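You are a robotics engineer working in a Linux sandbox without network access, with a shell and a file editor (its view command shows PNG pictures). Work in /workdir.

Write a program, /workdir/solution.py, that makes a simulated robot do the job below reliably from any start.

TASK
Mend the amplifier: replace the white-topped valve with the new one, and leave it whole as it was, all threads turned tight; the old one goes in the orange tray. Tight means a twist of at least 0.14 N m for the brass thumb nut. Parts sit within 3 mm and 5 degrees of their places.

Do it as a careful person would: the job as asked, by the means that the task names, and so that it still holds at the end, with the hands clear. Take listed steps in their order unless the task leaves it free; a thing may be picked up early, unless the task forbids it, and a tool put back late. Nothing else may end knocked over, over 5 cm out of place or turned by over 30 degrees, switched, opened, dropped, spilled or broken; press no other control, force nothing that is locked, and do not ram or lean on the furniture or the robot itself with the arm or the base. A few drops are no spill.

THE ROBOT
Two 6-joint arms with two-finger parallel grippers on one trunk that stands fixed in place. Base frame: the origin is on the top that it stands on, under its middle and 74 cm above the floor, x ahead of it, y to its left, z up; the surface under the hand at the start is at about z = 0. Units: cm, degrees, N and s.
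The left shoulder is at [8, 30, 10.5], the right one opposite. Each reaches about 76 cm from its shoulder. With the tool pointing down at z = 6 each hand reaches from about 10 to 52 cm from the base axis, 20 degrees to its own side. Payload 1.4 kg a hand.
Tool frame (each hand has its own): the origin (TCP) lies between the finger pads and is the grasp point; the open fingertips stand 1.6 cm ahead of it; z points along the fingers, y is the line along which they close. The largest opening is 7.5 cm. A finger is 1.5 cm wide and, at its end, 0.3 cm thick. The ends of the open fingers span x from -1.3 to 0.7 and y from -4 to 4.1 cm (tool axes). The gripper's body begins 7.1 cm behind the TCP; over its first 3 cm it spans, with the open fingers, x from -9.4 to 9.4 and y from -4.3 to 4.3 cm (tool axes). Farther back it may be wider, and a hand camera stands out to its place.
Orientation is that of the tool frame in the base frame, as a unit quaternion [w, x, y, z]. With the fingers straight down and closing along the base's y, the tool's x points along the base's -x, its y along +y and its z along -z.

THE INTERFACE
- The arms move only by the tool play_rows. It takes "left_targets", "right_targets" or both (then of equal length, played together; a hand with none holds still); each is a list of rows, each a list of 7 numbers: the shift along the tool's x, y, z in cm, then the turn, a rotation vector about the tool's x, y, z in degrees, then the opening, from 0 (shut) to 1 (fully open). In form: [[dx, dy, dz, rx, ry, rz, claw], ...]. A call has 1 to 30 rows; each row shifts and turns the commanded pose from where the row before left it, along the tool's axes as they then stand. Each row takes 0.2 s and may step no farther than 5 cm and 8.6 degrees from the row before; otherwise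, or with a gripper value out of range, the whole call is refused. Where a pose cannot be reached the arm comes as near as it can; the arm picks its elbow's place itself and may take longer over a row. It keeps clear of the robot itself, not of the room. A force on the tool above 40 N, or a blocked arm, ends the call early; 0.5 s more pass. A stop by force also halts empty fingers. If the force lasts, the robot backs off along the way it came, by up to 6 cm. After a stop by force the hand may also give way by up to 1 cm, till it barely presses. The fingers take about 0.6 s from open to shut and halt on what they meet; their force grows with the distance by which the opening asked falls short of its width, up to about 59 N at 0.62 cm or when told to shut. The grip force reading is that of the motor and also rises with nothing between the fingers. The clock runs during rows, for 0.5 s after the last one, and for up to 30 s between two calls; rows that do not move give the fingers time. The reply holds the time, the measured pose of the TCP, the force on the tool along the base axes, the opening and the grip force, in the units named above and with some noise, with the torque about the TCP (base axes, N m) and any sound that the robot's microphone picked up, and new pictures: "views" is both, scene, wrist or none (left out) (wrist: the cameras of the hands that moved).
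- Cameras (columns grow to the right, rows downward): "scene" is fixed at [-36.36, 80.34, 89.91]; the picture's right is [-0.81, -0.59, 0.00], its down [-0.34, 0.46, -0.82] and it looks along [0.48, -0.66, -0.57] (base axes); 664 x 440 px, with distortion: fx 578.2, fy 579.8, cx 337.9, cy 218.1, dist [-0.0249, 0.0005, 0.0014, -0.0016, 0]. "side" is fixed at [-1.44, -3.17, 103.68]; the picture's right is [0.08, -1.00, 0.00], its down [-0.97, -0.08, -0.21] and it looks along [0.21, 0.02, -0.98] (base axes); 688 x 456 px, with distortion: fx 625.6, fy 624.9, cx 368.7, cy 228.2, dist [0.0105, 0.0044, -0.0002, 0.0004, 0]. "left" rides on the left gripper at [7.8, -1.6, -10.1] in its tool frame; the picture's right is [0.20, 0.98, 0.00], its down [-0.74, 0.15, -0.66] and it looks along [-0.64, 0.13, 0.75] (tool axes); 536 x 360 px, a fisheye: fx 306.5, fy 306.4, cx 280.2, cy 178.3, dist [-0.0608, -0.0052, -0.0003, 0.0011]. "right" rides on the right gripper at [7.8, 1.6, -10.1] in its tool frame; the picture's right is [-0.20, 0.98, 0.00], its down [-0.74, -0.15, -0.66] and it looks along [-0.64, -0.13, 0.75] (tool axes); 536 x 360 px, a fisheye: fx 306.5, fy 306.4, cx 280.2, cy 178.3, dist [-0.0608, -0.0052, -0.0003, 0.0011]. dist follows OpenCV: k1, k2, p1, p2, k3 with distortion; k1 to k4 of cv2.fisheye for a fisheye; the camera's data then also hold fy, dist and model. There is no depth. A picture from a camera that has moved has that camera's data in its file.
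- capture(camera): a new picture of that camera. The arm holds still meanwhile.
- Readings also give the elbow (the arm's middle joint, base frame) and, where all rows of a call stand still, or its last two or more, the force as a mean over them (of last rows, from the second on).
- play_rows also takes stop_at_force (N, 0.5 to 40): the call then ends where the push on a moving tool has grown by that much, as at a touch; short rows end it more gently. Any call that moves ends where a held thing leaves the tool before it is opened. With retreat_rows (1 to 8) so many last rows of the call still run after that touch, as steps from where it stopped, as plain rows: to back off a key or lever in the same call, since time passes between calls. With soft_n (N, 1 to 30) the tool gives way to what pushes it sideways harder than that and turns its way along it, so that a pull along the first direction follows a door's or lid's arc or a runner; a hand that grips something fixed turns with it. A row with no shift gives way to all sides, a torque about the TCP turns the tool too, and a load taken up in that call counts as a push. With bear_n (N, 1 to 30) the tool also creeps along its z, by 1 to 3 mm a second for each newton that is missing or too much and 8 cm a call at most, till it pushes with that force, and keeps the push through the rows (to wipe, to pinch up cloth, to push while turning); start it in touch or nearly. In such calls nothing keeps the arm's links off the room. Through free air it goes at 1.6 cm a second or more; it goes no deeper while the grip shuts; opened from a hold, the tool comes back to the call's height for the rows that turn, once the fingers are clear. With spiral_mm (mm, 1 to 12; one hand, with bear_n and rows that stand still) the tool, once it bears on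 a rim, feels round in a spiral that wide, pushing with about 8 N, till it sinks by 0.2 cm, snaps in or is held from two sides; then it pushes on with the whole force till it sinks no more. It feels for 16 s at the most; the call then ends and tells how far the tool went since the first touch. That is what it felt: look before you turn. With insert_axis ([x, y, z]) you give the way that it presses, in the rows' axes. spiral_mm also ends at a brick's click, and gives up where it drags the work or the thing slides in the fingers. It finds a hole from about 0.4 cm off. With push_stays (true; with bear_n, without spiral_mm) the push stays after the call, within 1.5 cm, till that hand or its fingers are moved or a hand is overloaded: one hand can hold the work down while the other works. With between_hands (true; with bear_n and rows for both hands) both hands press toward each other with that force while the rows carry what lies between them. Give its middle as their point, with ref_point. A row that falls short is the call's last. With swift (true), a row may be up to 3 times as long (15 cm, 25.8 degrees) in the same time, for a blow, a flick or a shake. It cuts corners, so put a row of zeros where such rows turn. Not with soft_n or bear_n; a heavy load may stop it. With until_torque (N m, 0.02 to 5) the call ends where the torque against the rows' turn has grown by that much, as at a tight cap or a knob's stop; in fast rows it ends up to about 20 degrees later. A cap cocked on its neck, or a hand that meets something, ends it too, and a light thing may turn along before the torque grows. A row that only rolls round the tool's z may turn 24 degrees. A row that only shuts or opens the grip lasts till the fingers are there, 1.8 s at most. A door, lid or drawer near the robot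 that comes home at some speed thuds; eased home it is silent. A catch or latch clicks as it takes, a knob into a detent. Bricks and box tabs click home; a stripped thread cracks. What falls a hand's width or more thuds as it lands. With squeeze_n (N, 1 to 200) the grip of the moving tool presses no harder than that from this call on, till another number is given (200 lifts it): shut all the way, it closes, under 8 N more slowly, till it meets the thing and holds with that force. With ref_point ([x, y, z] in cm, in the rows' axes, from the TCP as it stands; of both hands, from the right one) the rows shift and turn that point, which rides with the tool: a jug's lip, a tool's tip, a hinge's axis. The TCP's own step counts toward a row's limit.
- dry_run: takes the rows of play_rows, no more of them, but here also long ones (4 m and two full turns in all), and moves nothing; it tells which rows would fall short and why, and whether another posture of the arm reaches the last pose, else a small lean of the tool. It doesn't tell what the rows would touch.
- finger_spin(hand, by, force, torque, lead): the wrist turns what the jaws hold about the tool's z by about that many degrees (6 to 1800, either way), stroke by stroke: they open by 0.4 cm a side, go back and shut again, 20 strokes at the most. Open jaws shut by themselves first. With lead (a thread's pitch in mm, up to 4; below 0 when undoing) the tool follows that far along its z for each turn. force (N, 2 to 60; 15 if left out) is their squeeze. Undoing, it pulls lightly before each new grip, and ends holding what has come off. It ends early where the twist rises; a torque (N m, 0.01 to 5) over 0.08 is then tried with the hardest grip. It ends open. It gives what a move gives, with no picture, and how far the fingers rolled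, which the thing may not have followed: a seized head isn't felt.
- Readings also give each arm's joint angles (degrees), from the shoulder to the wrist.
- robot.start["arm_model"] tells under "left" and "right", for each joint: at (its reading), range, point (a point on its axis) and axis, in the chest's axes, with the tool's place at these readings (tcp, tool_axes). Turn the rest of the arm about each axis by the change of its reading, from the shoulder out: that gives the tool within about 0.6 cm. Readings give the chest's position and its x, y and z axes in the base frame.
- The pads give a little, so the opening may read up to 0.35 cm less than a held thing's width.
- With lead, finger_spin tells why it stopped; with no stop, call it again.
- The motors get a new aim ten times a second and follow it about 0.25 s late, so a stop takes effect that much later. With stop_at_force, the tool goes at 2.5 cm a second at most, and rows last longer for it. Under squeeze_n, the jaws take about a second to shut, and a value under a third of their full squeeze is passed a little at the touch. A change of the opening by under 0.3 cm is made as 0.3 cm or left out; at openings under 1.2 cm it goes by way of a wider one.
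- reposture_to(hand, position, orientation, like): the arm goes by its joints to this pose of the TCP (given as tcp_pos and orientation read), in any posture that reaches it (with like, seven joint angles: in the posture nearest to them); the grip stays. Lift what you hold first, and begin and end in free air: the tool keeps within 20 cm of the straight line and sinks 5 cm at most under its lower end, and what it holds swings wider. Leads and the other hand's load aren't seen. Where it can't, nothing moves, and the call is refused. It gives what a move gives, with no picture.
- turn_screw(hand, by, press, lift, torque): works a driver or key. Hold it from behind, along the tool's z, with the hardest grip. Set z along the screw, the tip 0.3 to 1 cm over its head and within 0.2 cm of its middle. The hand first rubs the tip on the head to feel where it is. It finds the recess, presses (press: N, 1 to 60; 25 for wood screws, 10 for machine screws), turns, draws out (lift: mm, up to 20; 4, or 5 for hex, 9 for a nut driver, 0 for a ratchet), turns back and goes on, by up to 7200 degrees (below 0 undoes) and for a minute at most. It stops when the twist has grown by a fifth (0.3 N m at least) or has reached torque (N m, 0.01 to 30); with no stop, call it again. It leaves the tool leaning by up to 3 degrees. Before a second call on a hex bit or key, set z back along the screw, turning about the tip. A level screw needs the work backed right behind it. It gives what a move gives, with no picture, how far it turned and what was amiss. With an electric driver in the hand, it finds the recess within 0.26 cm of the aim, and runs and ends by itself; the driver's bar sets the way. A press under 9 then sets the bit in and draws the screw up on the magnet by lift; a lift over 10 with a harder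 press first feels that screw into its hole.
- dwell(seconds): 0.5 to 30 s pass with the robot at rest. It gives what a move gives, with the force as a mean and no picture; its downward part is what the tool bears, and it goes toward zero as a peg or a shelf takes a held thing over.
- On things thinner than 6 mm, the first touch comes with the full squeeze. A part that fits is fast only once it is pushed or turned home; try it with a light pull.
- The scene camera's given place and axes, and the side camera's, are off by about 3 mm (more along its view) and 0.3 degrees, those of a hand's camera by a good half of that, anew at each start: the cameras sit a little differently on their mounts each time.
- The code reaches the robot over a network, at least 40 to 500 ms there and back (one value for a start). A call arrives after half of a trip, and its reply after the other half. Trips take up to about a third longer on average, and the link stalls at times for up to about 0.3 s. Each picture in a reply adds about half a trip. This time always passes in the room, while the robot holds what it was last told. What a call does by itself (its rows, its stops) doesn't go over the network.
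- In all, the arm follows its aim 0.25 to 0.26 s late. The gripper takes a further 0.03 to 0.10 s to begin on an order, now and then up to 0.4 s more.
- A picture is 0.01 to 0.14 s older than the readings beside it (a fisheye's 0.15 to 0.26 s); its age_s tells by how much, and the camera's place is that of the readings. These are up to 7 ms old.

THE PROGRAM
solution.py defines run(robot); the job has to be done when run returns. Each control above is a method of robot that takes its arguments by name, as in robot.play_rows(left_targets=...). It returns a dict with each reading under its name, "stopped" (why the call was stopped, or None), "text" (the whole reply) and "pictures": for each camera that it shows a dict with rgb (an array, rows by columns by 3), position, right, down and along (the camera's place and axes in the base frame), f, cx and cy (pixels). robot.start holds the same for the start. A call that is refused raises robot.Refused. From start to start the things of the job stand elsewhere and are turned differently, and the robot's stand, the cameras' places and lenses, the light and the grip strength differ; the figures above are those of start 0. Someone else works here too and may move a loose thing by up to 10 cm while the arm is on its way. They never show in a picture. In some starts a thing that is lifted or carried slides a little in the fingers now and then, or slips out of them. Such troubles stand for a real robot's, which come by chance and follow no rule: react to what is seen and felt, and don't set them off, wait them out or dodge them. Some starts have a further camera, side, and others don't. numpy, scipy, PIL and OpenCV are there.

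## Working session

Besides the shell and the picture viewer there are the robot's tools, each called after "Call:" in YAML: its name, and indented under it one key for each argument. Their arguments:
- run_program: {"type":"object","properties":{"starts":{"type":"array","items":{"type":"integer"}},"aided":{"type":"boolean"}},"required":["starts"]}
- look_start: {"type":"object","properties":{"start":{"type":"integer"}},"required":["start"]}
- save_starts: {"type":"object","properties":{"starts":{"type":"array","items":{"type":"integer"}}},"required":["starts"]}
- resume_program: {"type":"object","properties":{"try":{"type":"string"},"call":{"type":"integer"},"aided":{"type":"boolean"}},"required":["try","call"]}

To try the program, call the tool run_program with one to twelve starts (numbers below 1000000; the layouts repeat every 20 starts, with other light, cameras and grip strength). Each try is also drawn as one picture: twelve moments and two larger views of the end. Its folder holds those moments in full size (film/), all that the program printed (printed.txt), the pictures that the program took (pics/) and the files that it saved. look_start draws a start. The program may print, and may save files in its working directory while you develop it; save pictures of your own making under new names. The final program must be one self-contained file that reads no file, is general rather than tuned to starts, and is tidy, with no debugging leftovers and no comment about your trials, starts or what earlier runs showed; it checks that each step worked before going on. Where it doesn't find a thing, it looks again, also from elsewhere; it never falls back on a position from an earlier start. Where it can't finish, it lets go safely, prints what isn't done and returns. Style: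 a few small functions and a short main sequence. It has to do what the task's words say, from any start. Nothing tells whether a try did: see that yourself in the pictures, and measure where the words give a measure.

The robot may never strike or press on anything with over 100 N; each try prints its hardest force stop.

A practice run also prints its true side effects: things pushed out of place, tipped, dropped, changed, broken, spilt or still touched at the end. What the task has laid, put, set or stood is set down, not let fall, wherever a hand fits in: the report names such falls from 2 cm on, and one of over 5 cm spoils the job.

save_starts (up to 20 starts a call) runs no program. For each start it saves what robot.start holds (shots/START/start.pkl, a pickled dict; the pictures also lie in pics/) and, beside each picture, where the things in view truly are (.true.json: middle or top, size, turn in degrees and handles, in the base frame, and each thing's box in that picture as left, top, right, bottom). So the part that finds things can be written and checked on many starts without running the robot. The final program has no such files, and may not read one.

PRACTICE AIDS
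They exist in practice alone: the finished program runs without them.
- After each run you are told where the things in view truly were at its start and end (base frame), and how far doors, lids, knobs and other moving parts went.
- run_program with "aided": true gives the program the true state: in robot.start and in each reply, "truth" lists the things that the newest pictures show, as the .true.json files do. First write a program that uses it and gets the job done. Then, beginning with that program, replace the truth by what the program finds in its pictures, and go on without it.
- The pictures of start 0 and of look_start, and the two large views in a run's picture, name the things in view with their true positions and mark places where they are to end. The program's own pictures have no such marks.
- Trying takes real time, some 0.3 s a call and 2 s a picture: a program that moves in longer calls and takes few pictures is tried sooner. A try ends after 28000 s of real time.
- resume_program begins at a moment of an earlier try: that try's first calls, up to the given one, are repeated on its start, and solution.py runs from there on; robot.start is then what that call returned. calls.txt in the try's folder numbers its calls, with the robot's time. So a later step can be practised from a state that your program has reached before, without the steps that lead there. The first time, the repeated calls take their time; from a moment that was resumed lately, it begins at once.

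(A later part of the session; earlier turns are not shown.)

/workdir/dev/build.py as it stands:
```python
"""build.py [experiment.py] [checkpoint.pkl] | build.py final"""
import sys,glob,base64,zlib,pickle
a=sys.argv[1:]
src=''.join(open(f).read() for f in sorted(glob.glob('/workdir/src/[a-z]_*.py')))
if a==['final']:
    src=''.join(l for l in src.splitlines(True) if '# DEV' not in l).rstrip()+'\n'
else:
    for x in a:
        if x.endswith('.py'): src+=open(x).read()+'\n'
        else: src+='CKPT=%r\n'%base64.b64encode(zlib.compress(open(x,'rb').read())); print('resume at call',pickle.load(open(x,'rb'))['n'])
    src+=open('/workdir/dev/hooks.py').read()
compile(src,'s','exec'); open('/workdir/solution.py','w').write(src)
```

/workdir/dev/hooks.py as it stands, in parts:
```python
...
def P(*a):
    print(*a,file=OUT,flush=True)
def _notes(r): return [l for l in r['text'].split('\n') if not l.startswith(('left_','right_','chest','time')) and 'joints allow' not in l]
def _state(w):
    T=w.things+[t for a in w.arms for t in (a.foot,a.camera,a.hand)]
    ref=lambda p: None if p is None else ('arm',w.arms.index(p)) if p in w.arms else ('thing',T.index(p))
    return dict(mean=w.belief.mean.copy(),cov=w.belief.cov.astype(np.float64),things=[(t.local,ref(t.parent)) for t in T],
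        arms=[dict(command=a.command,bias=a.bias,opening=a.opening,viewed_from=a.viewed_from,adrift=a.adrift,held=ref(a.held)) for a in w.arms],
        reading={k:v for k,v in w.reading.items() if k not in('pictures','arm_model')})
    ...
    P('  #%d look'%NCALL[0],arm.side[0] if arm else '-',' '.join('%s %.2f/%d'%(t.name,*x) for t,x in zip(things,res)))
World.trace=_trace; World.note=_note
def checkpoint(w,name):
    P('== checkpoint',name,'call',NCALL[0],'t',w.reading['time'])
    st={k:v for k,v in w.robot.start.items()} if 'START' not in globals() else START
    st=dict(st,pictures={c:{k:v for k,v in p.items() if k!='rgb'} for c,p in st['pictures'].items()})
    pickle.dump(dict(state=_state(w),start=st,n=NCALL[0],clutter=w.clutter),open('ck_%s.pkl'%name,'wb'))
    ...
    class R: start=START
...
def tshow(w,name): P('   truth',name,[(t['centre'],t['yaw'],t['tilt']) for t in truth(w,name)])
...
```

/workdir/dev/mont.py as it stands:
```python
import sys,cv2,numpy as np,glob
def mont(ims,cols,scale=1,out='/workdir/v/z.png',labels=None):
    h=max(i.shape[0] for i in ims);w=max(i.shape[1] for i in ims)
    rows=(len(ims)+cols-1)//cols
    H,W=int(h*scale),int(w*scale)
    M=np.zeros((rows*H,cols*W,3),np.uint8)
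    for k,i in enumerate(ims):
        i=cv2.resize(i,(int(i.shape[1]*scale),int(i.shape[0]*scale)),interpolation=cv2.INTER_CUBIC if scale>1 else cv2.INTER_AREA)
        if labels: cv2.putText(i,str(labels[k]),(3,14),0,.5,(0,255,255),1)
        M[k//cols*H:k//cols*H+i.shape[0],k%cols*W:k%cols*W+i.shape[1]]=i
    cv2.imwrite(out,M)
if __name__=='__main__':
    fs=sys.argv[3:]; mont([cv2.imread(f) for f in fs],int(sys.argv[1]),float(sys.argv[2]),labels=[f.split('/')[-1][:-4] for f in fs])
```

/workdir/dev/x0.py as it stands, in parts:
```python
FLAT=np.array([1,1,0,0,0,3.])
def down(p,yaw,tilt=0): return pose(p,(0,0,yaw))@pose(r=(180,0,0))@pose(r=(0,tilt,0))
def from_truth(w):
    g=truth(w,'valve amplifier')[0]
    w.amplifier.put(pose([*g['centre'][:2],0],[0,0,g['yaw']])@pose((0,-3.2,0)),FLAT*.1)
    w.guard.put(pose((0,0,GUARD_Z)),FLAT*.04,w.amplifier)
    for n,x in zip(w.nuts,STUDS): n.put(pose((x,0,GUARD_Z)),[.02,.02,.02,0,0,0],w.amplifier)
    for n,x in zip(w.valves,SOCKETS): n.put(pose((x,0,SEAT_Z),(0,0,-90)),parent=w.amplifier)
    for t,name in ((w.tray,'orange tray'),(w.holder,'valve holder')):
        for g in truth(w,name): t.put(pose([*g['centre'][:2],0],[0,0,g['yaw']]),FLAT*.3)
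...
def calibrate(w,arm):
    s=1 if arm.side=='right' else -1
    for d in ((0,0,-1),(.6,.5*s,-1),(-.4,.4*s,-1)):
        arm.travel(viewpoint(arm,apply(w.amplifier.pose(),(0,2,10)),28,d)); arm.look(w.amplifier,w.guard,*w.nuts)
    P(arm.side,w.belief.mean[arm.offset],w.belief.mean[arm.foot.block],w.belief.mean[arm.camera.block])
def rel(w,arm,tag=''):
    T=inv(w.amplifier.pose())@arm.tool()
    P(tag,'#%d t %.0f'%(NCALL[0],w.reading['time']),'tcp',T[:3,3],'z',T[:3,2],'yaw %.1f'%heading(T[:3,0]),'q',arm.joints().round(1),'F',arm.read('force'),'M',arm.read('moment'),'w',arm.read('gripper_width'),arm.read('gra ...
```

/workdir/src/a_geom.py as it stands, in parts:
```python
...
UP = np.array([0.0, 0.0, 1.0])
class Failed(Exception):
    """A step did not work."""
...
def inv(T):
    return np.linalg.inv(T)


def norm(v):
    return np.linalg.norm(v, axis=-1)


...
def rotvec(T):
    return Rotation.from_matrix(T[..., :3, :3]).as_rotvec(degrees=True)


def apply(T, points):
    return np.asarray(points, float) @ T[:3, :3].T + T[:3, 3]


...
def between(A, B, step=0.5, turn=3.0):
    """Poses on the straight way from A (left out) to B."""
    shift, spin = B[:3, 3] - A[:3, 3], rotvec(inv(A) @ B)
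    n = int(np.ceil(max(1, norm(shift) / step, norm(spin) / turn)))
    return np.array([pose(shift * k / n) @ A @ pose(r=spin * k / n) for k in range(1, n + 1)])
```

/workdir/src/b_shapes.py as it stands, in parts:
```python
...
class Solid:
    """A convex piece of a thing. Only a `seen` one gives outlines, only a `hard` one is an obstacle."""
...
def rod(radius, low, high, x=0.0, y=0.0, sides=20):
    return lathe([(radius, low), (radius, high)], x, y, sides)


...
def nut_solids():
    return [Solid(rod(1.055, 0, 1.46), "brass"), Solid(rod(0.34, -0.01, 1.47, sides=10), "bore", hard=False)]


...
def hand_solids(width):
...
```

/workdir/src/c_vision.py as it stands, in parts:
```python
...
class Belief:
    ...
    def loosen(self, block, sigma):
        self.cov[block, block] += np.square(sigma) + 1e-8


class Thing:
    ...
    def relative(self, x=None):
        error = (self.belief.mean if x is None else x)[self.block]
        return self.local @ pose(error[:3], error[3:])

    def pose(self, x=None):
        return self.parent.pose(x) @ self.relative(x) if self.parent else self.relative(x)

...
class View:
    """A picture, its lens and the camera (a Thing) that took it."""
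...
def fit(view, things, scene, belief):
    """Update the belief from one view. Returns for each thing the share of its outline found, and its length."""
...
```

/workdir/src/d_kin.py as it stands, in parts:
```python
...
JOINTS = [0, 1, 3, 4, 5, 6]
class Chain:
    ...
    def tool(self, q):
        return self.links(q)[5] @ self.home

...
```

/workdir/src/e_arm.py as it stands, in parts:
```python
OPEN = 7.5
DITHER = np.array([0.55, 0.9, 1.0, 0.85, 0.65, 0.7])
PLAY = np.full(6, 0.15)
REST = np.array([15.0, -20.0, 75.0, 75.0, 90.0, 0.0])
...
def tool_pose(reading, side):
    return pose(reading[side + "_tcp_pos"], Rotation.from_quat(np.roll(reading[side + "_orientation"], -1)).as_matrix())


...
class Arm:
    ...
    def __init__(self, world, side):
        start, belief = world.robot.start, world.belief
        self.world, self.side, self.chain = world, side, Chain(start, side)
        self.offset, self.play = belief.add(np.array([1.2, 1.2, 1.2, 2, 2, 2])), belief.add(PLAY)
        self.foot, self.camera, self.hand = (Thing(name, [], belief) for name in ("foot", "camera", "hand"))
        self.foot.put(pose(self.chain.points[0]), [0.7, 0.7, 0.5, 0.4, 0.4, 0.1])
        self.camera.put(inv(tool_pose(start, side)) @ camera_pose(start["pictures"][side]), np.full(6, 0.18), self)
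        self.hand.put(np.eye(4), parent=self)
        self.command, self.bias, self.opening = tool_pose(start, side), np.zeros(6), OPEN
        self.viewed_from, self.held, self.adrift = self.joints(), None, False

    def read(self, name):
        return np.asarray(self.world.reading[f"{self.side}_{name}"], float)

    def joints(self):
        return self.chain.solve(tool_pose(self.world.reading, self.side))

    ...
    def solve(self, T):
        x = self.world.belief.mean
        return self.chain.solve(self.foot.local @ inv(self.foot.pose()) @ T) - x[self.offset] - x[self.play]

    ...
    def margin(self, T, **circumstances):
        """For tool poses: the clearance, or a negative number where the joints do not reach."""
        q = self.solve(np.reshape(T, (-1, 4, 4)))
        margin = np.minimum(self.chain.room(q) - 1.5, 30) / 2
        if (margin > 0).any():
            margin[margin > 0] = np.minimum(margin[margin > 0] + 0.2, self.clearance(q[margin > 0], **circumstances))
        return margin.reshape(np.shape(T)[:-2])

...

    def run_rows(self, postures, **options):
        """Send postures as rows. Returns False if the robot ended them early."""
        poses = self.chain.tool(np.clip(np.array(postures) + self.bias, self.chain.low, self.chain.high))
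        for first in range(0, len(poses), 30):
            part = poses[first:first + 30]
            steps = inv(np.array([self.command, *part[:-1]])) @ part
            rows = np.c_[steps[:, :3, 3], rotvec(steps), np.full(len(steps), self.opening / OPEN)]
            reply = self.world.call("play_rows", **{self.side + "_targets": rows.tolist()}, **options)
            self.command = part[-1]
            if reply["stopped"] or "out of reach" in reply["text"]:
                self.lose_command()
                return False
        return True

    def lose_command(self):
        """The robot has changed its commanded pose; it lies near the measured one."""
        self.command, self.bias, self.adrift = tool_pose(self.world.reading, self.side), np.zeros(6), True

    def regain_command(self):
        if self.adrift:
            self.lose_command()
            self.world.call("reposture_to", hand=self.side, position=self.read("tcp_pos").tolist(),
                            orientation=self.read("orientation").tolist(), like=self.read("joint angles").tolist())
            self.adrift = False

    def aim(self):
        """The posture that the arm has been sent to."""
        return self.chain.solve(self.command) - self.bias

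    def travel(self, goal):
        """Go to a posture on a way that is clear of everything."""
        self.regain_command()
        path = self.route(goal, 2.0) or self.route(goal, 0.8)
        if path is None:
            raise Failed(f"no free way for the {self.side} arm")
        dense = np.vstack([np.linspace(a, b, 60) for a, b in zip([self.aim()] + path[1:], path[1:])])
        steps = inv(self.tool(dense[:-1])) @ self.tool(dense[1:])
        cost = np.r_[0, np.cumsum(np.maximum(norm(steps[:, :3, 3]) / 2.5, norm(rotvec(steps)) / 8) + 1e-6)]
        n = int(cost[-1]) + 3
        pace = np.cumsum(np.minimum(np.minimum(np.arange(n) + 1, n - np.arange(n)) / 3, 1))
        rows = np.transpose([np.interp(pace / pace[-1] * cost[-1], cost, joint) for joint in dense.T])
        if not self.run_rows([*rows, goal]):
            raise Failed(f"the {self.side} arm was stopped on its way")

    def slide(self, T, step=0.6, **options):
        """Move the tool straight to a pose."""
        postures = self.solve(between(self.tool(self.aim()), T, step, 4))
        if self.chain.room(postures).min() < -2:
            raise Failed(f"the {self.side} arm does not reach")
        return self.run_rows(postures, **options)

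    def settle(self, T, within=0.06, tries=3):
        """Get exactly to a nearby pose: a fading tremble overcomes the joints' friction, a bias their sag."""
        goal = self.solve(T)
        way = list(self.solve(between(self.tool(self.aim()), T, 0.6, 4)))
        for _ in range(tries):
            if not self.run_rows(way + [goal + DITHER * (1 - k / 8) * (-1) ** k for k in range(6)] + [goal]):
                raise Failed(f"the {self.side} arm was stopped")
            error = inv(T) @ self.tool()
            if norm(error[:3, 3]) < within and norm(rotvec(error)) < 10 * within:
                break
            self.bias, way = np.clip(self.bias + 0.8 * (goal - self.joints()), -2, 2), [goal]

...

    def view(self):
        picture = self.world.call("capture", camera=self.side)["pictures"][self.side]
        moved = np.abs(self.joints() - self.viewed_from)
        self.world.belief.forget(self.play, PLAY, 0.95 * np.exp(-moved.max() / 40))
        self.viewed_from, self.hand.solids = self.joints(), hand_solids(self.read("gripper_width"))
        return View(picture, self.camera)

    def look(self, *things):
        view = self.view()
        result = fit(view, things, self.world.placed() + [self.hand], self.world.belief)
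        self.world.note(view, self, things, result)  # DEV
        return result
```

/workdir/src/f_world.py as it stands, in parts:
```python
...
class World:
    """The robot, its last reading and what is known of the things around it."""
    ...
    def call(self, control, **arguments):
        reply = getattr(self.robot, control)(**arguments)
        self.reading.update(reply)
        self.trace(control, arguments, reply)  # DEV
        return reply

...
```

View /workdir/v/z.png

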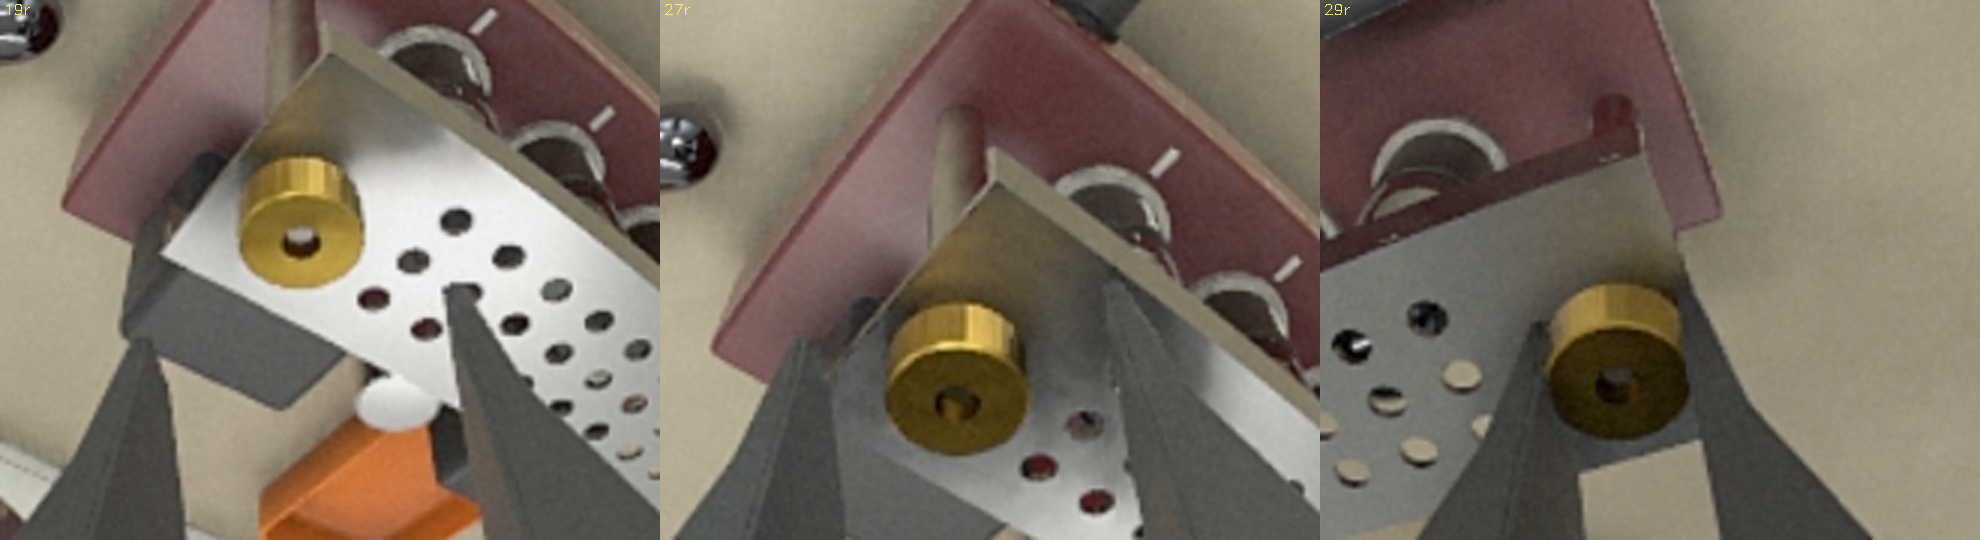

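```bash
cd /workdir/dev; cat > x2.py <<'E'
def run(robot):
    w=World(robot); from_truth(w); L,R=w.arms
    for a in w.arms: a.slide(pose((-8,0,2))@a.tool(),2); a.travel(REST)
    rng=np.random.default_rng(0); D=[]
    def go(qs):
        kw={}
        for a in w.arms:
            T=a.chain.tool(np.array(qs)); st=inv(np.array([a.command,*T[:-1]]))@T; a.command=T[-1]
            kw[a.side+'_targets']=np.c_[st[:,:3,3],rotvec(st),np.ones(len(T))].tolist()
        w.call('play_rows',**kw); D.append((np.array(qs),L.joints(),R.joints(),w.reading['time'],L.read('force'),R.read('force')))
    last=REST
    for q0 in (np.array([0,-5,80,75,90,0.]),np.array([0,-30,108,75,90,30.])):
        go(np.linspace(last,q0,12)[1:])
        for x in [*np.arange(0,2.1,.2),*np.arange(1.8,-1.5,-.2),*np.arange(-1.2,1,.2)]: go([q0+x])
        for k in range(14): last=q0+rng.normal(size=6)*1.2; go([last]); 
        go([last])
    pickle.dump(D,open('fr.pkl','wb'))
E
python3 build.py x0.py x2.py
```

```text
(no output)
```

Call:
run_program:
  starts: [16,36]
  aided: true

```text
start 16: the program ran to its end; ended at 101 s after 114 calls; force stops 0; side effects: none; picture: runs/007_start16/film.png
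truly, at the start (base frame, cm): valve amplifier middle [27.7, -0.4, 8.0], turned -89.0 degrees; valve guard middle [24.5, -0.4, 14.1], turned -89.0 degrees; valve middle [24.4, 4.6, 8.8], turned -89.0 degrees; valve middle [33.6, -18.3, 1.5], turned 44.0 degrees; valve middle [24.6, -5.4, 8.8], turned -89.0 degrees; brass thumb nut middle [24.3, 9.3, 15.5], turned -89.0 degrees; brass thumb nut middle [24.7, -10.1, 15.5], turned -89.0 degrees; white-topped valve middle [24.5, -0.4, 8.8], turned -89.0 degrees; orange tray top [42.7, 10.0, 0.4], turned -90.0 degrees; microphone grille middle [42.7, 27.0, 2.4], turned -90.0 degrees; blue microphone sleeve middle [42.7, 35.0, 3.3], turned -90.0 degrees; valve holder middle [41.7, -32.0, 1.7], turned 90.0 degrees; orange rubber damper middle [34.7, 28.0, 0.4], turned -90.0 degrees; yellow foam liner middle [34.7, 35.0, 1.5], turned -90.0 degrees; microphone capsule middle [27.7, 28.0, 1.1], turned -90.0 degrees; stand stem middle [27.7, 35.0, 2.4], turned -90.0 degrees
truly, at the end (base frame, cm): valve amplifier middle [27.7, -0.4, 8.0], turned -89.0 degrees; valve guard middle [24.5, -0.4, 14.1], turned -89.0 degrees; valve middle [24.4, 4.6, 8.8], turned -89.0 degrees; valve middle [33.6, -18.3, 1.5], turned 44.0 degrees; valve middle [24.6, -5.4, 8.8], turned -89.0 degrees; brass thumb nut middle [24.3, 9.3, 15.5], turned -89.0 degrees; brass thumb nut middle [24.7, -10.1, 15.5], turned -89.0 degrees; white-topped valve middle [24.5, -0.4, 8.8], turned -89.0 degrees; orange tray top [42.7, 10.0, 0.4], turned -90.0 degrees; microphone capsule middle [27.7, 28.0, 1.1], turned -90.0 degrees; stand stem middle [27.7, 35.0, 2.4], turned -90.0 degrees; yellow foam liner middle [34.7, 35.0, 1.5], turned -90.0 degrees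; orange rubber damper middle [34.7, 28.0, 0.4], turned -90.0 degrees; microphone grille middle [42.7, 27.0, 2.4], turned -90.0 degrees; valve holder middle [41.7, -32.0, 1.7], turned 90.0 degrees; blue microphone sleeve middle [42.7, 35.0, 3.3], turned -90.0 degrees
truly, parts that move: valve amplifier volume knob turns from -135 (shut) to 135 (open) degrees: 0 at the start, 0 to 0 on the way, 0 at the end

start 36: the program ran to its end; ended at 110 s after 114 calls; force stops 0; side effects: none; picture: runs/007_start36/film.png
truly, at the start (base frame, cm): valve amplifier middle [27.7, -0.4, 8.0], turned -89.0 degrees; valve guard middle [24.5, -0.4, 14.1], turned -89.0 degrees; valve middle [24.4, 4.6, 8.8], turned -89.0 degrees; valve middle [33.6, -18.3, 1.5], turned 44.0 degrees; valve middle [24.6, -5.4, 8.8], turned -89.0 degrees; brass thumb nut middle [24.3, 9.3, 15.5], turned -89.0 degrees; brass thumb nut middle [24.7, -10.1, 15.5], turned -89.0 degrees; white-topped valve middle [24.5, -0.4, 8.8], turned -89.0 degrees; orange tray top [42.7, 10.0, 0.4], turned -90.0 degrees; microphone grille middle [42.7, 27.0, 2.4], turned -90.0 degrees; blue microphone sleeve middle [42.7, 35.0, 3.3], turned -90.0 degrees; valve holder middle [41.7, -32.0, 1.7], turned 90.0 degrees; orange rubber damper middle [34.7, 28.0, 0.4], turned -90.0 degrees; yellow foam liner middle [34.7, 35.0, 1.5], turned -90.0 degrees; microphone capsule middle [27.7, 28.0, 1.1], turned -90.0 degrees; stand stem middle [27.7, 35.0, 2.4], turned -90.0 degrees
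truly, at the end (base frame, cm): valve amplifier middle [27.7, -0.4, 8.0], turned -89.0 degrees; valve guard middle [24.5, -0.4, 14.1], turned -89.0 degrees; valve middle [24.4, 4.6, 8.8], turned -89.0 degrees; valve middle [33.6, -18.3, 1.5], turned 44.0 degrees; valve middle [24.6, -5.4, 8.8], turned -89.0 degrees; brass thumb nut middle [24.3, 9.3, 15.5], turned -89.0 degrees; brass thumb nut middle [24.7, -10.1, 15.5], turned -89.0 degrees; white-topped valve middle [24.5, -0.4, 8.8], turned -89.0 degrees; orange tray top [42.7, 10.0, 0.4], turned -90.0 degrees; microphone capsule middle [27.7, 28.0, 1.1], turned -90.0 degrees; stand stem middle [27.7, 35.0, 2.4], turned -90.0 degrees; yellow foam liner middle [34.7, 35.0, 1.5], turned -90.0 degrees; orange rubber damper middle [34.7, 28.0, 0.4], turned -90.0 degrees; microphone grille middle [42.7, 27.0, 2.4], turned -90.0 degrees; valve holder middle [41.7, -32.0, 1.7], turned 90.0 degrees; blue microphone sleeve middle [42.7, 35.0, 3.3], turned -90.0 degrees
truly, parts that move: valve amplifier volume knob turns from -135 (shut) to 135 (open) degrees: 0 at the start, 0 to 0 on the way, 0 at the end
```

```bash
cd /workdir/dev; python3 -c "import matplotlib; print(matplotlib.__version__)"; cat > plot.py <<'E'
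from lib import *
def plot(series,W=400,H=260,title='',ylim=None):
    im=np.full((H,W,3),255,np.uint8); X=np.concatenate([s[0] for s in series]); Y=np.concatenate([s[1] for s in series]); y0,y1=ylim or (np.nanmin(Y),np.nanmax(Y)+1e-6)
    f=lambda x,y:np.c_[10+(np.array(x)-X.min())/(np.ptp(X)+1e-9)*(W-20),H-10-(np.array(y)-y0)/(y1-y0)*(H-30)].astype(np.int32)
    cv2.polylines(im,[f([X.min(),X.max()],[0,0])],False,(180,180,180))
    for s,c in zip(series,itertools.cycle([(200,0,0),(0,0,220),(0,150,0),(0,140,200),(160,0,160),(0,0,0)])):
        p=f(*s); cv2.polylines(im,[p],False,c,1,cv2.LINE_AA); [cv2.circle(im,tuple(q.tolist()),2,c,-1) for q in p]
    cv2.putText(im,'%s y %.2f..%.2f x %.1f..%.1f'%(title,y0,y1,X.min(),X.max()),(5,12),0,.42,(0,0,0)); cv2.rectangle(im,(0,0),(W-1,H-1),(0,0,0)); return im
E
cat > /tmp/t.py <<'E'
import sys; sys.path.insert(0,'/workdir/dev')
from plot import *
ims=[]
for j in range(6):
  for run in ('16','36'):
    D=pickle.load(open(f'/workdir/runs/007_start{run}/fr.pkl','rb')); c=np.array([d[0][-1] for d in D]); n=np.arange(len(c))
    ims.append(plot([(n,c[:,j]-np.array([d[k] for d in D])[:,j]) for k in (1,2)],900,190,f'j{j} {run}',(-1.5,1.5)))
mont(ims,2)
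E
python3 /tmp/t.py
```

```text
Traceback (most recent call last):
  File "<string>", line 1, in <module>
    import matplotlib; print(matplotlib.__version__)
    ^^^^^^^^^^^^^^^^^
ModuleNotFoundError: No module named 'matplotlib'
```

View /workdir/v/z.png

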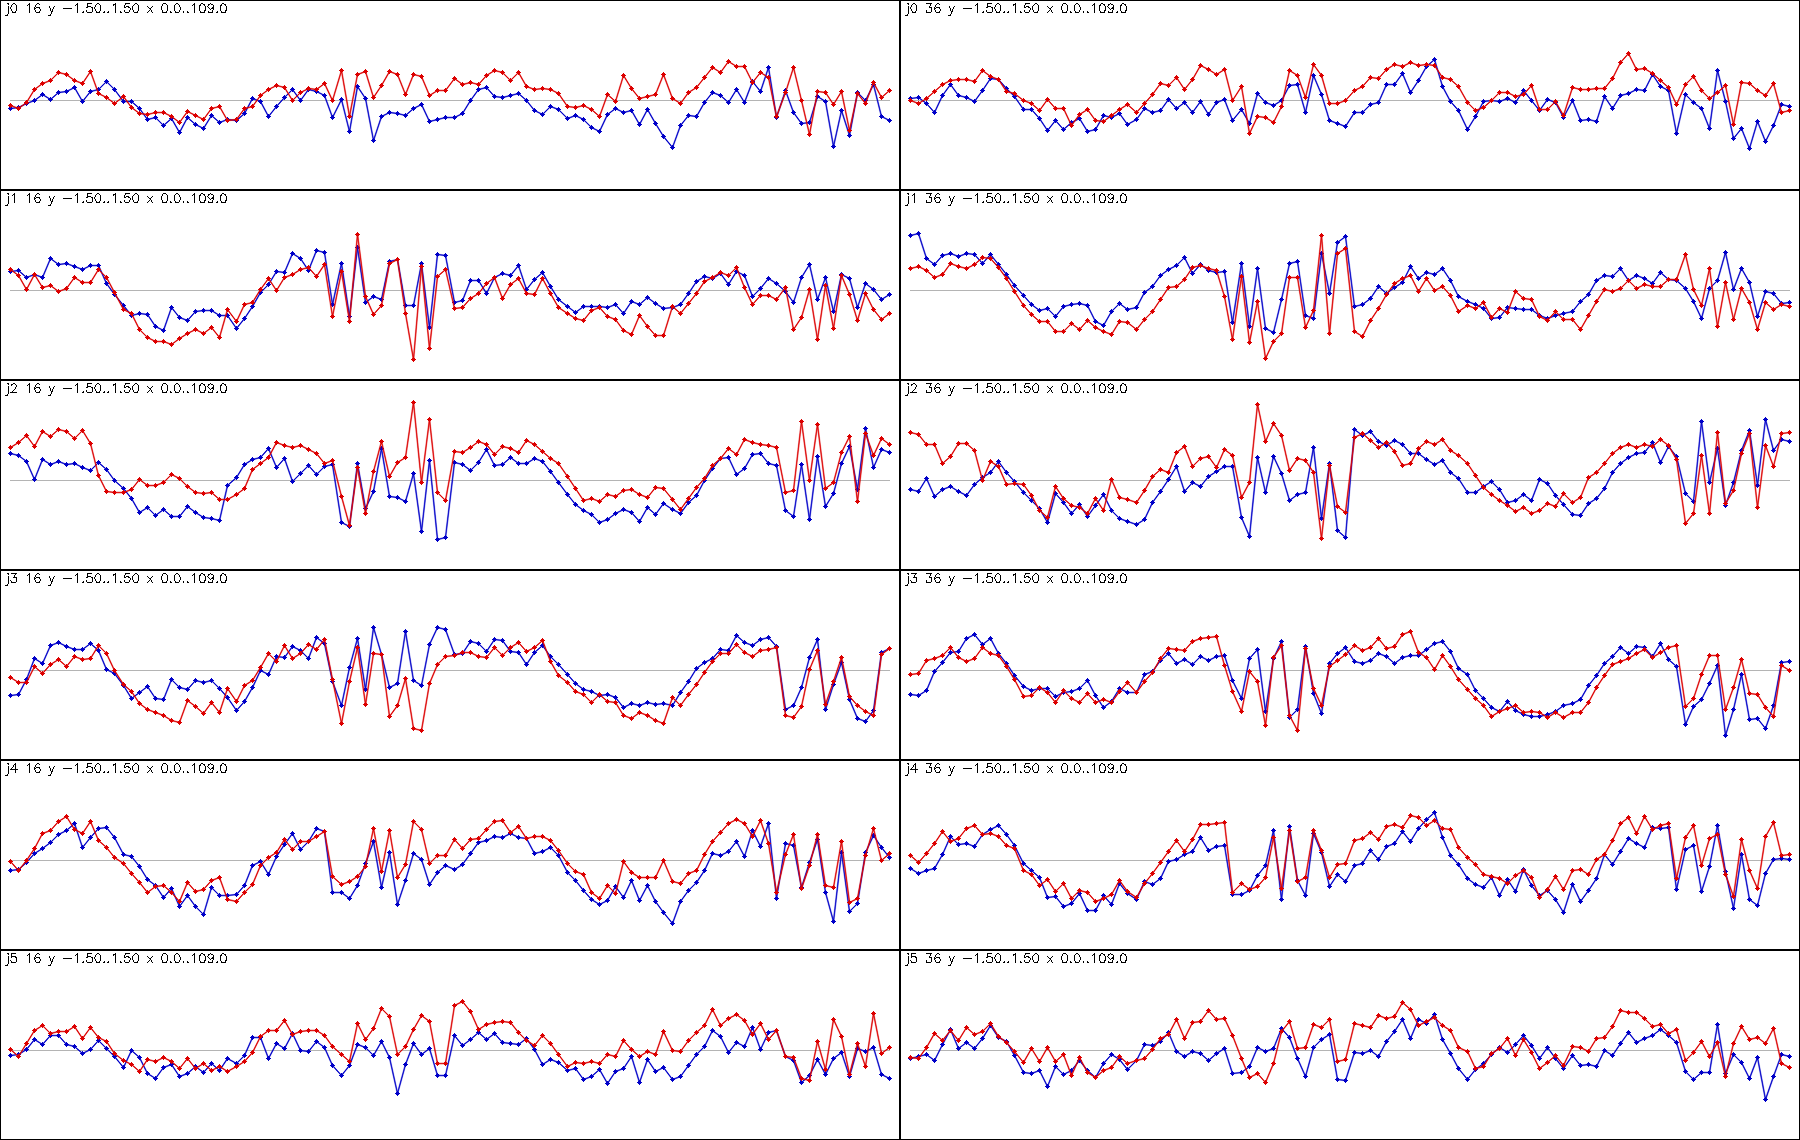

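```bash
cd /workdir/dev; cat > /tmp/t.py <<'E'
import sys; sys.path.insert(0,'/workdir/dev')
from plot import *
D=pickle.load(open(f'/workdir/runs/007_start16/fr.pkl','rb')); L=pickle.load(open(f'/workdir/runs/007_start16/log.pkl','rb'))[4:]
for d,e in list(zip(D,L))[6:36]+list(zip(D,L))[52:56]:
    ja=np.array(e['reply']['right_joint angles'])[JOINTS]
    print(d[0][-1][0].round(1),d[2]-[0,-5,80,75,90,0],d[2]-ja,e['reply']['right_tcp_pos'],d[5])
E
python3 /tmp/t.py
```

```text
1.0 [0.48 1.02 0.05 0.79 0.28 0.65] [ 0.08  0.02 -0.05 -0.01  0.08 -0.05] [35.94, -29.78, 25.29] [-0.1 -1.5 -0.5]
1.2 [0.72 1.17 0.3  1.13 0.38 0.86] [-0.08  0.07 -0.1   0.03 -0.02 -0.04] [35.79, -29.67, 25.05] [-2.6 -0.3 -2. ]
1.4 [1.03 1.17 0.62 1.14 0.83 0.95] [ 0.03  0.07 -0.08  0.04  0.03 -0.05] [35.72, -29.63, 24.88] [ 0.7 -1.3  2.2]
1.6 [1.3  1.45 0.67 1.41 1.1  1.39] [-0.    0.05 -0.03  0.01  0.   -0.11] [35.67, -29.54, 24.69] [-0.8 -1.2  0.6]
1.8 [1.27 1.66 1.12 1.58 1.07 1.38] [-0.03 -0.04  0.02 -0.02 -0.03 -0.02] [35.55, -29.55, 24.34] [-0.2 -0.3  1.3]
2.0 [1.88 1.62 1.92 1.54 1.63 1.76] [-0.02 -0.08  0.02 -0.06  0.03  0.06] [35.38, -29.37, 23.96] [-3.6 -1.8 -3.4]
1.8 [1.75 1.57 2.02 1.49 1.57 1.64] [ 0.05 -0.13  0.12 -0.11 -0.03 -0.06] [35.37, -29.43, 23.94] [-0.5 -0.4 -1.2]
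1.6 [1.66 1.64 1.83 1.61 1.56 1.67] [-0.04 -0.06  0.13 -0.09 -0.04 -0.03] [35.38, -29.47, 23.99] [-6.2  0.8 -7.7]
1.4 [1.33 1.77 1.63 1.67 1.47 1.59] [ 0.03  0.17 -0.07 -0.03 -0.03 -0.01] [35.43, -29.62, 24.02] [-1.9  0.3 -4.1]
1.2 [1.34 1.64 1.38 1.61 1.45 1.48] [ 0.04 -0.06  0.08  0.01  0.05  0.08] [35.48, -29.62, 24.22] [-3.   1.9 -7.2]
1.0 [1.25 1.74 0.99 1.63 1.42 1.4 ] [-0.05  0.14 -0.21  0.13 -0.08 -0.  ] [35.58, -29.66, 24.36] [ 2.   0.7 -0.9]
0.8 [1.07 1.68 0.91 1.55 1.41 0.98] [-0.03  0.08 -0.09  0.05  0.01  0.08] [35.62, -29.78, 24.44] [-2.9  0.6 -5.7]
0.6 [0.83 1.57 0.7  1.39 1.09 0.82] [ 0.03  0.07 -0.1  -0.01 -0.01  0.02] [35.7, -29.82, 24.62] [ 1.7  0.6 -0.8]
0.4 [0.63 1.37 0.45 1.25 0.87 0.54] [ 0.03 -0.03 -0.05 -0.05 -0.03 -0.06] [35.76, -29.88, 24.86] [4.4 2.2 3.7]
0.2 [0.51 1.22 0.09 1.15 0.82 0.42] [ 0.01  0.02 -0.01 -0.05  0.02  0.02] [35.84, -29.94, 25.13] [5.1 2.9 2.3]
0.0 [ 0.42  0.91 -0.02  0.98  0.78  0.34] [ 0.02  0.01 -0.02 -0.02 -0.02  0.04] [35.85, -29.98, 25.36] [-0.3  1.4 -1. ]
-0.2 [ 0.02  0.62 -0.08  0.38  0.23 -0.04] [ 0.02  0.02 -0.08  0.08 -0.07  0.06] [36.03, -30.06, 25.61] [2.1 0.8 0.9]
-0.4 [-0.12  0.34 -0.17  0.28  0.19 -0.05] [-0.02  0.14 -0.07  0.08 -0.11  0.05] [36.01, -30.12, 25.81] [ 1.3  0.7 -0.2]
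-0.6 [-0.24  0.22 -0.35  0.22 -0.04 -0.35] [-0.04  0.02 -0.05  0.02 -0.04  0.05] [36.04, -30.14, 25.97] [-0.4  2.  -2.3]
-0.8 [-0.64 -0.09 -0.57 -0.19 -0.41 -0.41] [-0.04  0.01 -0.07  0.11 -0.11 -0.01] [36.16, -30.25, 26.3] [ 0.3  0.7 -3.9]
-1.0 [-0.88 -0.12 -0.63 -0.21 -0.68 -0.69] [-0.08  0.08 -0.13  0.09 -0.08  0.01] [36.17, -30.32, 26.35] [-0.4  1.5 -3.1]
-1.2 [-0.81 -0.83 -0.83 -0.86 -0.47 -0.79] [ 0.09  0.07 -0.03  0.04  0.03  0.01] [36.26, -30.35, 26.91] [1.7 2.1 2.7]
-1.4 [-1.04 -0.82 -1.13 -0.82 -0.63 -1.09] [ 0.06  0.08 -0.03  0.08  0.07  0.01] [36.3, -30.45, 27.06] [-3.1  1.2 -6.8]
-1.2 [-1.04 -0.93 -1.04 -0.91 -0.6  -0.98] [ 0.06 -0.03  0.06 -0.01  0.1   0.02] [36.29, -30.45, 27.08] [1.8 0.6 0.7]
-1.0 [-0.88 -0.77 -1.2  -0.8  -0.54 -0.96] [ 0.02  0.13 -0.1   0.1   0.06  0.04] [36.32, -30.38, 27.07] [-0.9 -0.6 -1.5]
-0.8 [-0.89 -0.81 -1.11 -0.84 -0.69 -1.05] [-0.09 -0.01 -0.01 -0.04 -0.09 -0.05] [36.31, -30.35, 27.05] [-2.8 -1.2 -4.3]
-0.6 [-0.8  -0.81 -1.02 -0.91 -0.64 -0.97] [ 0.   -0.01  0.08 -0.11 -0.04 -0.07] [36.32, -30.31, 27.01] [-2.  -0.8 -0.8]
-0.4 [-0.68 -0.4  -1.1  -0.55 -0.53 -0.76] [ 0.02  0.1  -0.2   0.15  0.07 -0.06] [36.31, -30.26, 26.79] [-2.5  0.2 -2.6]
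-0.2 [-0.44 -0.43 -0.85 -0.66 -0.58 -0.75] [-0.04 -0.03  0.05 -0.06  0.02 -0.05] [36.3, -30.12, 26.69] [-0.8 -0.9  0.3]
-0.0 [ 0.01 -0.29 -0.61 -0.21 -0.2  -0.29] [ 0.01 -0.09  0.09 -0.11 -0.   -0.09] [36.12, -29.96, 26.42] [-1.3 -1.5  0.4]
1.2 [ 1.11  0.36  1.05 -1.34 -0.73  0.6 ] [-0.09  0.06 -0.05  0.06 -0.03 -0.1 ] [36.42, -29.15, 25.38] [7.6 1.9 7.4]
0.1 [-0.12  2.15  0.47 -0.86 -0.53 -1.05] [-0.02  0.15 -0.23  0.14  0.07  0.05] [36.81, -29.99, 24.73] [-3.7  1.1 -3.5]
0.1 [-0.12  2.02  0.61 -1.01 -0.53 -1.05] [-0.02  0.02 -0.09 -0.01  0.07  0.05] [36.81, -29.99, 24.74] [-3.9  0.7 -3.6]
0.0 [ -0.41 -24.65  27.46  -0.28  -0.38  29.16] [-0.11  0.05 -0.04  0.02 -0.08 -0.04] [25.29, -27.88, 21.4] [1.7 1.3 4.4]
```

```bash
cd /workdir; python3 - <<'E'
s=open('src/e_arm.py').read()
s=s.replace("DITHER = np.array([0.55, 0.9, 1.0, 0.85, 0.65, 0.7])","FRICTION = np.array([0.3, 0.45, 0.5, 0.45, 0.5, 0.3])")
s=s.replace("self.viewed_from, self.held, self.adrift = self.joints(), None, False","self.aim = self.viewed_from = self.joints()\n        self.held, self.adrift = None, False")
a=s.index('    def run_rows'); b=s.index('    def travel')
s=s[:a]+'''    def run_rows(self, postures, **options):
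        """Send postures as rows, ahead of each joint by its friction. Returns False if the robot ended them early."""
        self.regain_command()
        last, commands = self.joints(), []
        ahead = self.chain.solve(self.command) - self.bias - last
        for q in postures:
            ahead = np.clip(ahead + 4 * (q - last), -FRICTION, FRICTION)
            commands.append(q + self.bias + ahead)
            self.aim = last = q
        poses = self.chain.tool(np.clip(commands, self.chain.low, self.chain.high))
        poses = np.vstack([between(a, b, 4.9, 25 if "swift" in options else 8.55) for a, b in zip([self.command, *poses], poses)])
        for first in range(0, len(poses), 30):
            part = poses[first:first + 30]
            steps = inv(np.array([self.command, *part[:-1]])) @ part
            rows = np.c_[steps[:, :3, 3], rotvec(steps), np.full(len(steps), self.opening / OPEN)]
            reply = self.world.call("play_rows", **{self.side + "_targets": rows.tolist()}, **options)
            self.command = part[-1]
            if reply["stopped"] or "out of reach" in reply["text"]:
                self.aim, self.adrift = self.joints(), True
                return False
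        return True

    def regain_command(self):
        """After a stop the robot's commanded pose is unknown: set it to the measured one."""
        if self.adrift:
            self.command, self.adrift = tool_pose(self.world.reading, self.side), False
            self.world.call("reposture_to", hand=self.side, position=self.read("tcp_pos").tolist(),
                            orientation=self.read("orientation").tolist(), like=self.read("joint angles").tolist())

'''+s[b:]
s=s.replace("        self.regain_command()\n        path = self.route","        path = self.route").replace("[self.aim()] + path[1:]","path")
s=s.replace("self.tool(self.aim()), T, step","self.tool(), T, step")
a=s.index('    def settle'); b=s.index('    def view')
s=s[:a]+'''    def settle(self, T, point=(0, 0, 1), within=0.08, tries=6):
        """Bring a point of the tool exactly to where it lies at a nearby pose, learning the joints' sag."""
        for _ in range(tries):
            if not self.slide(T):
                raise Failed(f"the {self.side} arm was stopped")
            miss = apply(self.tool(), point) - apply(T, point)
            self.world.say("   settle", miss, self.bias)  # DEV
            if norm(miss * [1, 1, 0.6]) < within:
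                break
            self.bias = np.clip(self.bias + 0.5 * (self.aim - self.joints()), -1.2, 1.2)
        return miss

    def jaws(self, opening, squeeze=200):
        self.opening = opening
        self.world.call("play_rows", **{self.side + "_targets": [[0] * 6 + [opening / OPEN]]}, squeeze_n=squeeze)
        return float(self.read("gripper_width"))

'''+s[b:]
open('src/e_arm.py','w').write(s)
s=open('src/b_shapes.py').read()
s=s.replace('''    return [Solid(rod(1.055, 0, 1.46), "brass"), Solid(rod(0.34, -0.01, 1.47, sides=10), "bore", hard=False)]''',
'''    return [Solid(rod(1.055, 0.4, 1.46), "brass"), Solid(rod(0.6, 0, 0.4), "brass"),
            Solid(rod(0.34, -0.01, 1.47, sides=10), "bore", hard=False)]''')
open('src/b_shapes.py','w').write(s)
s=open('dev/hooks.py').read()
s=s.replace("World.trace=_trace;","World.say=lambda w,*a:P(*a); World.trace=_trace;").replace("dict(command=a.command,","dict(aim=a.aim,command=a.command,").replace("and 'joints allow' not in l]","and 'joints allow' not in l and l!='taken']")
open('dev/hooks.py','w').write(s)
s=open('dev/x0.py').read()
s+='''def begin(robot):
    w=World(robot); from_truth(w)
    for a in w.arms:
        a.hand.solids=hand_solids(a.read('gripper_width')); P(fit(View(robot.start['pictures'][a.side],a.camera),[a.hand],[a.hand],w.belief),w.belief.mean[a.camera.block])
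    for a in w.arms: a.slide(pose((-8,0,2))@a.tool(),2); a.travel(REST)
    L,R=w.arms; calibrate(w,L); L.travel(REST); calibrate(w,R); checkpoint(w,'cal')
    return w
def nut_grip(p,yaw,tilt): return down(p,yaw,tilt)@pose((.2,0,-1))
def plan_stroke(a,p,ignore):
    best=[]
    for tilt in (0,-3,-6,-9):
        ys=np.arange(-360,360,7.5); T=np.array([[nut_grip(p+UP*h,y,tilt) for y in ys] for h in (0,1.8)]); ok=(a.margin(T,width=3.4,ignore=ignore)>0).all(0)
        lab,n=ndimage.label(ok)
        if n: k=np.argmax(np.bincount(lab)[1:])+1; best.append((tilt,ys[lab==k]))
    P([(t,len(y)*7.5) for t,y in best]); return max(best,key=lambda b:len(b[1])+b[0]*.7)
'''
open('dev/x0.py','w').write(s)
E
cat > dev/x1.py <<'E'
def run(robot):
    w=begin(robot); L,R=w.arms
    a=R; nut=w.nuts[1]; S=(w.amplifier,w.guard,*w.nuts)
    mid=lambda:apply(nut.pose(),(0,0,.9))
    tilt,ys=plan_stroke(a,mid(),[nut,w.guard]); a.opening=3.4
    a.travel(a.solve(nut_grip(mid()+UP*1.8,ys[len(ys)//2],tilt))); a.look(*S); rel(w,a)
    a.run_rows(a.solve(np.array([nut_grip(mid()+UP*1.8,y,tilt) for y in ys[len(ys)//2::-1]]))); a.look(*S); rel(w,a); checkpoint(w,'nut')
    for i in range(9):
        a.settle(nut_grip(mid(),ys[0],tilt)); a.jaws(0,25); rel(w,a,'shut')
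        a.run_rows(a.solve(np.array([nut_grip(mid()+UP*(y-ys[0])/360*.15,y,tilt) for y in ys[1:]]))); rel(w,a,'turned')
        w.belief.loosen(nut.block,[.01,.01,.2,0,0,0]); w.belief.loosen(w.amplifier.block,FLAT*.1)
        a.look(*S); tshow(w,'brass thumb nut'); P('nut',nut.relative()[:3,3],'in hand',(inv(a.tool())@nut.pose())[:3,3],'amp',w.amplifier.pose()[:2,3]); checkpoint(w,'s%d'%i)
        if nut.relative()[2,3]>15.9: break
        a.jaws(3.4); a.run_rows(a.solve(np.array([nut_grip(mid()+UP*.2,y,tilt) for y in [*ys[::-2],ys[0]]])),swift=True); a.look(*S); rel(w,a,'back')
E
cd dev; python3 build.py x0.py x1.py
```

```text
(no output)
```

Call:
run_program:
  starts: [16]
  aided: true

```text
start 16: the program ran to its end; ended at 154 s after 104 calls; force stops 0; side effects: none; picture: runs/008_start16/film.png
truly, at the start (base frame, cm): valve amplifier middle [27.7, -0.4, 8.0], turned -89.0 degrees; valve guard middle [24.5, -0.4, 14.1], turned -89.0 degrees; valve middle [24.4, 4.6, 8.8], turned -89.0 degrees; valve middle [33.6, -18.3, 1.5], turned 44.0 degrees; valve middle [24.6, -5.4, 8.8], turned -89.0 degrees; brass thumb nut middle [24.3, 9.3, 15.5], turned -89.0 degrees; brass thumb nut middle [24.7, -10.1, 15.5], turned -89.0 degrees; white-topped valve middle [24.5, -0.4, 8.8], turned -89.0 degrees; orange tray top [42.7, 10.0, 0.4], turned -90.0 degrees; microphone grille middle [42.7, 27.0, 2.4], turned -90.0 degrees; blue microphone sleeve middle [42.7, 35.0, 3.3], turned -90.0 degrees; valve holder middle [41.7, -32.0, 1.7], turned 90.0 degrees; orange rubber damper middle [34.7, 28.0, 0.4], turned -90.0 degrees; yellow foam liner middle [34.7, 35.0, 1.5], turned -90.0 degrees; microphone capsule middle [27.7, 28.0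, 1.1], turned -90.0 degrees; stand stem middle [27.7, 35.0, 2.4], turned -90.0 degrees
truly, at the end (base frame, cm): valve amplifier middle [27.7, -0.4, 8.0], turned -89.0 degrees; valve guard middle [24.5, -0.4, 14.1], turned -89.0 degrees; valve middle [24.4, 4.6, 8.8], turned -89.0 degrees; valve middle [33.6, -18.3, 1.5], turned 44.0 degrees; valve middle [24.6, -5.4, 8.8], turned -89.0 degrees; brass thumb nut middle [24.3, 9.3, 15.5], turned -89.0 degrees; brass thumb nut middle [24.7, -10.1, 15.8], turned -94.0 degrees; white-topped valve middle [24.5, -0.4, 8.8], turned -89.0 degrees; orange tray top [42.7, 10.0, 0.4], turned -90.0 degrees; valve amplifier volume knob middle [20.2, -9.3, 2.7], turned to 0.0 degrees (shut -135.0, open 135.0); orange tray middle [42.7, 10.0, 1.4], turned -90.0 degrees; valve holder middle [41.7, -32.0, 1.7], turned 90.0 degrees; microphone capsule middle [27.7, 28.0, 1.1], turned -90.0 degrees; microphone grille middle [42.7, 27.0, 2.4], turned -90.0 degrees; orange rubber damper middle [34.7, 28.0, 0.4], turned -90.0 degrees; yellow foam liner middle [34.7, 35.0, 1.5], turned -90.0 degrees
truly, parts that move: valve amplifier volume knob turns from -135 (shut) to 135 (open) degrees: 0 at the start, 0 to 0 on the way, 0 at the end
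```

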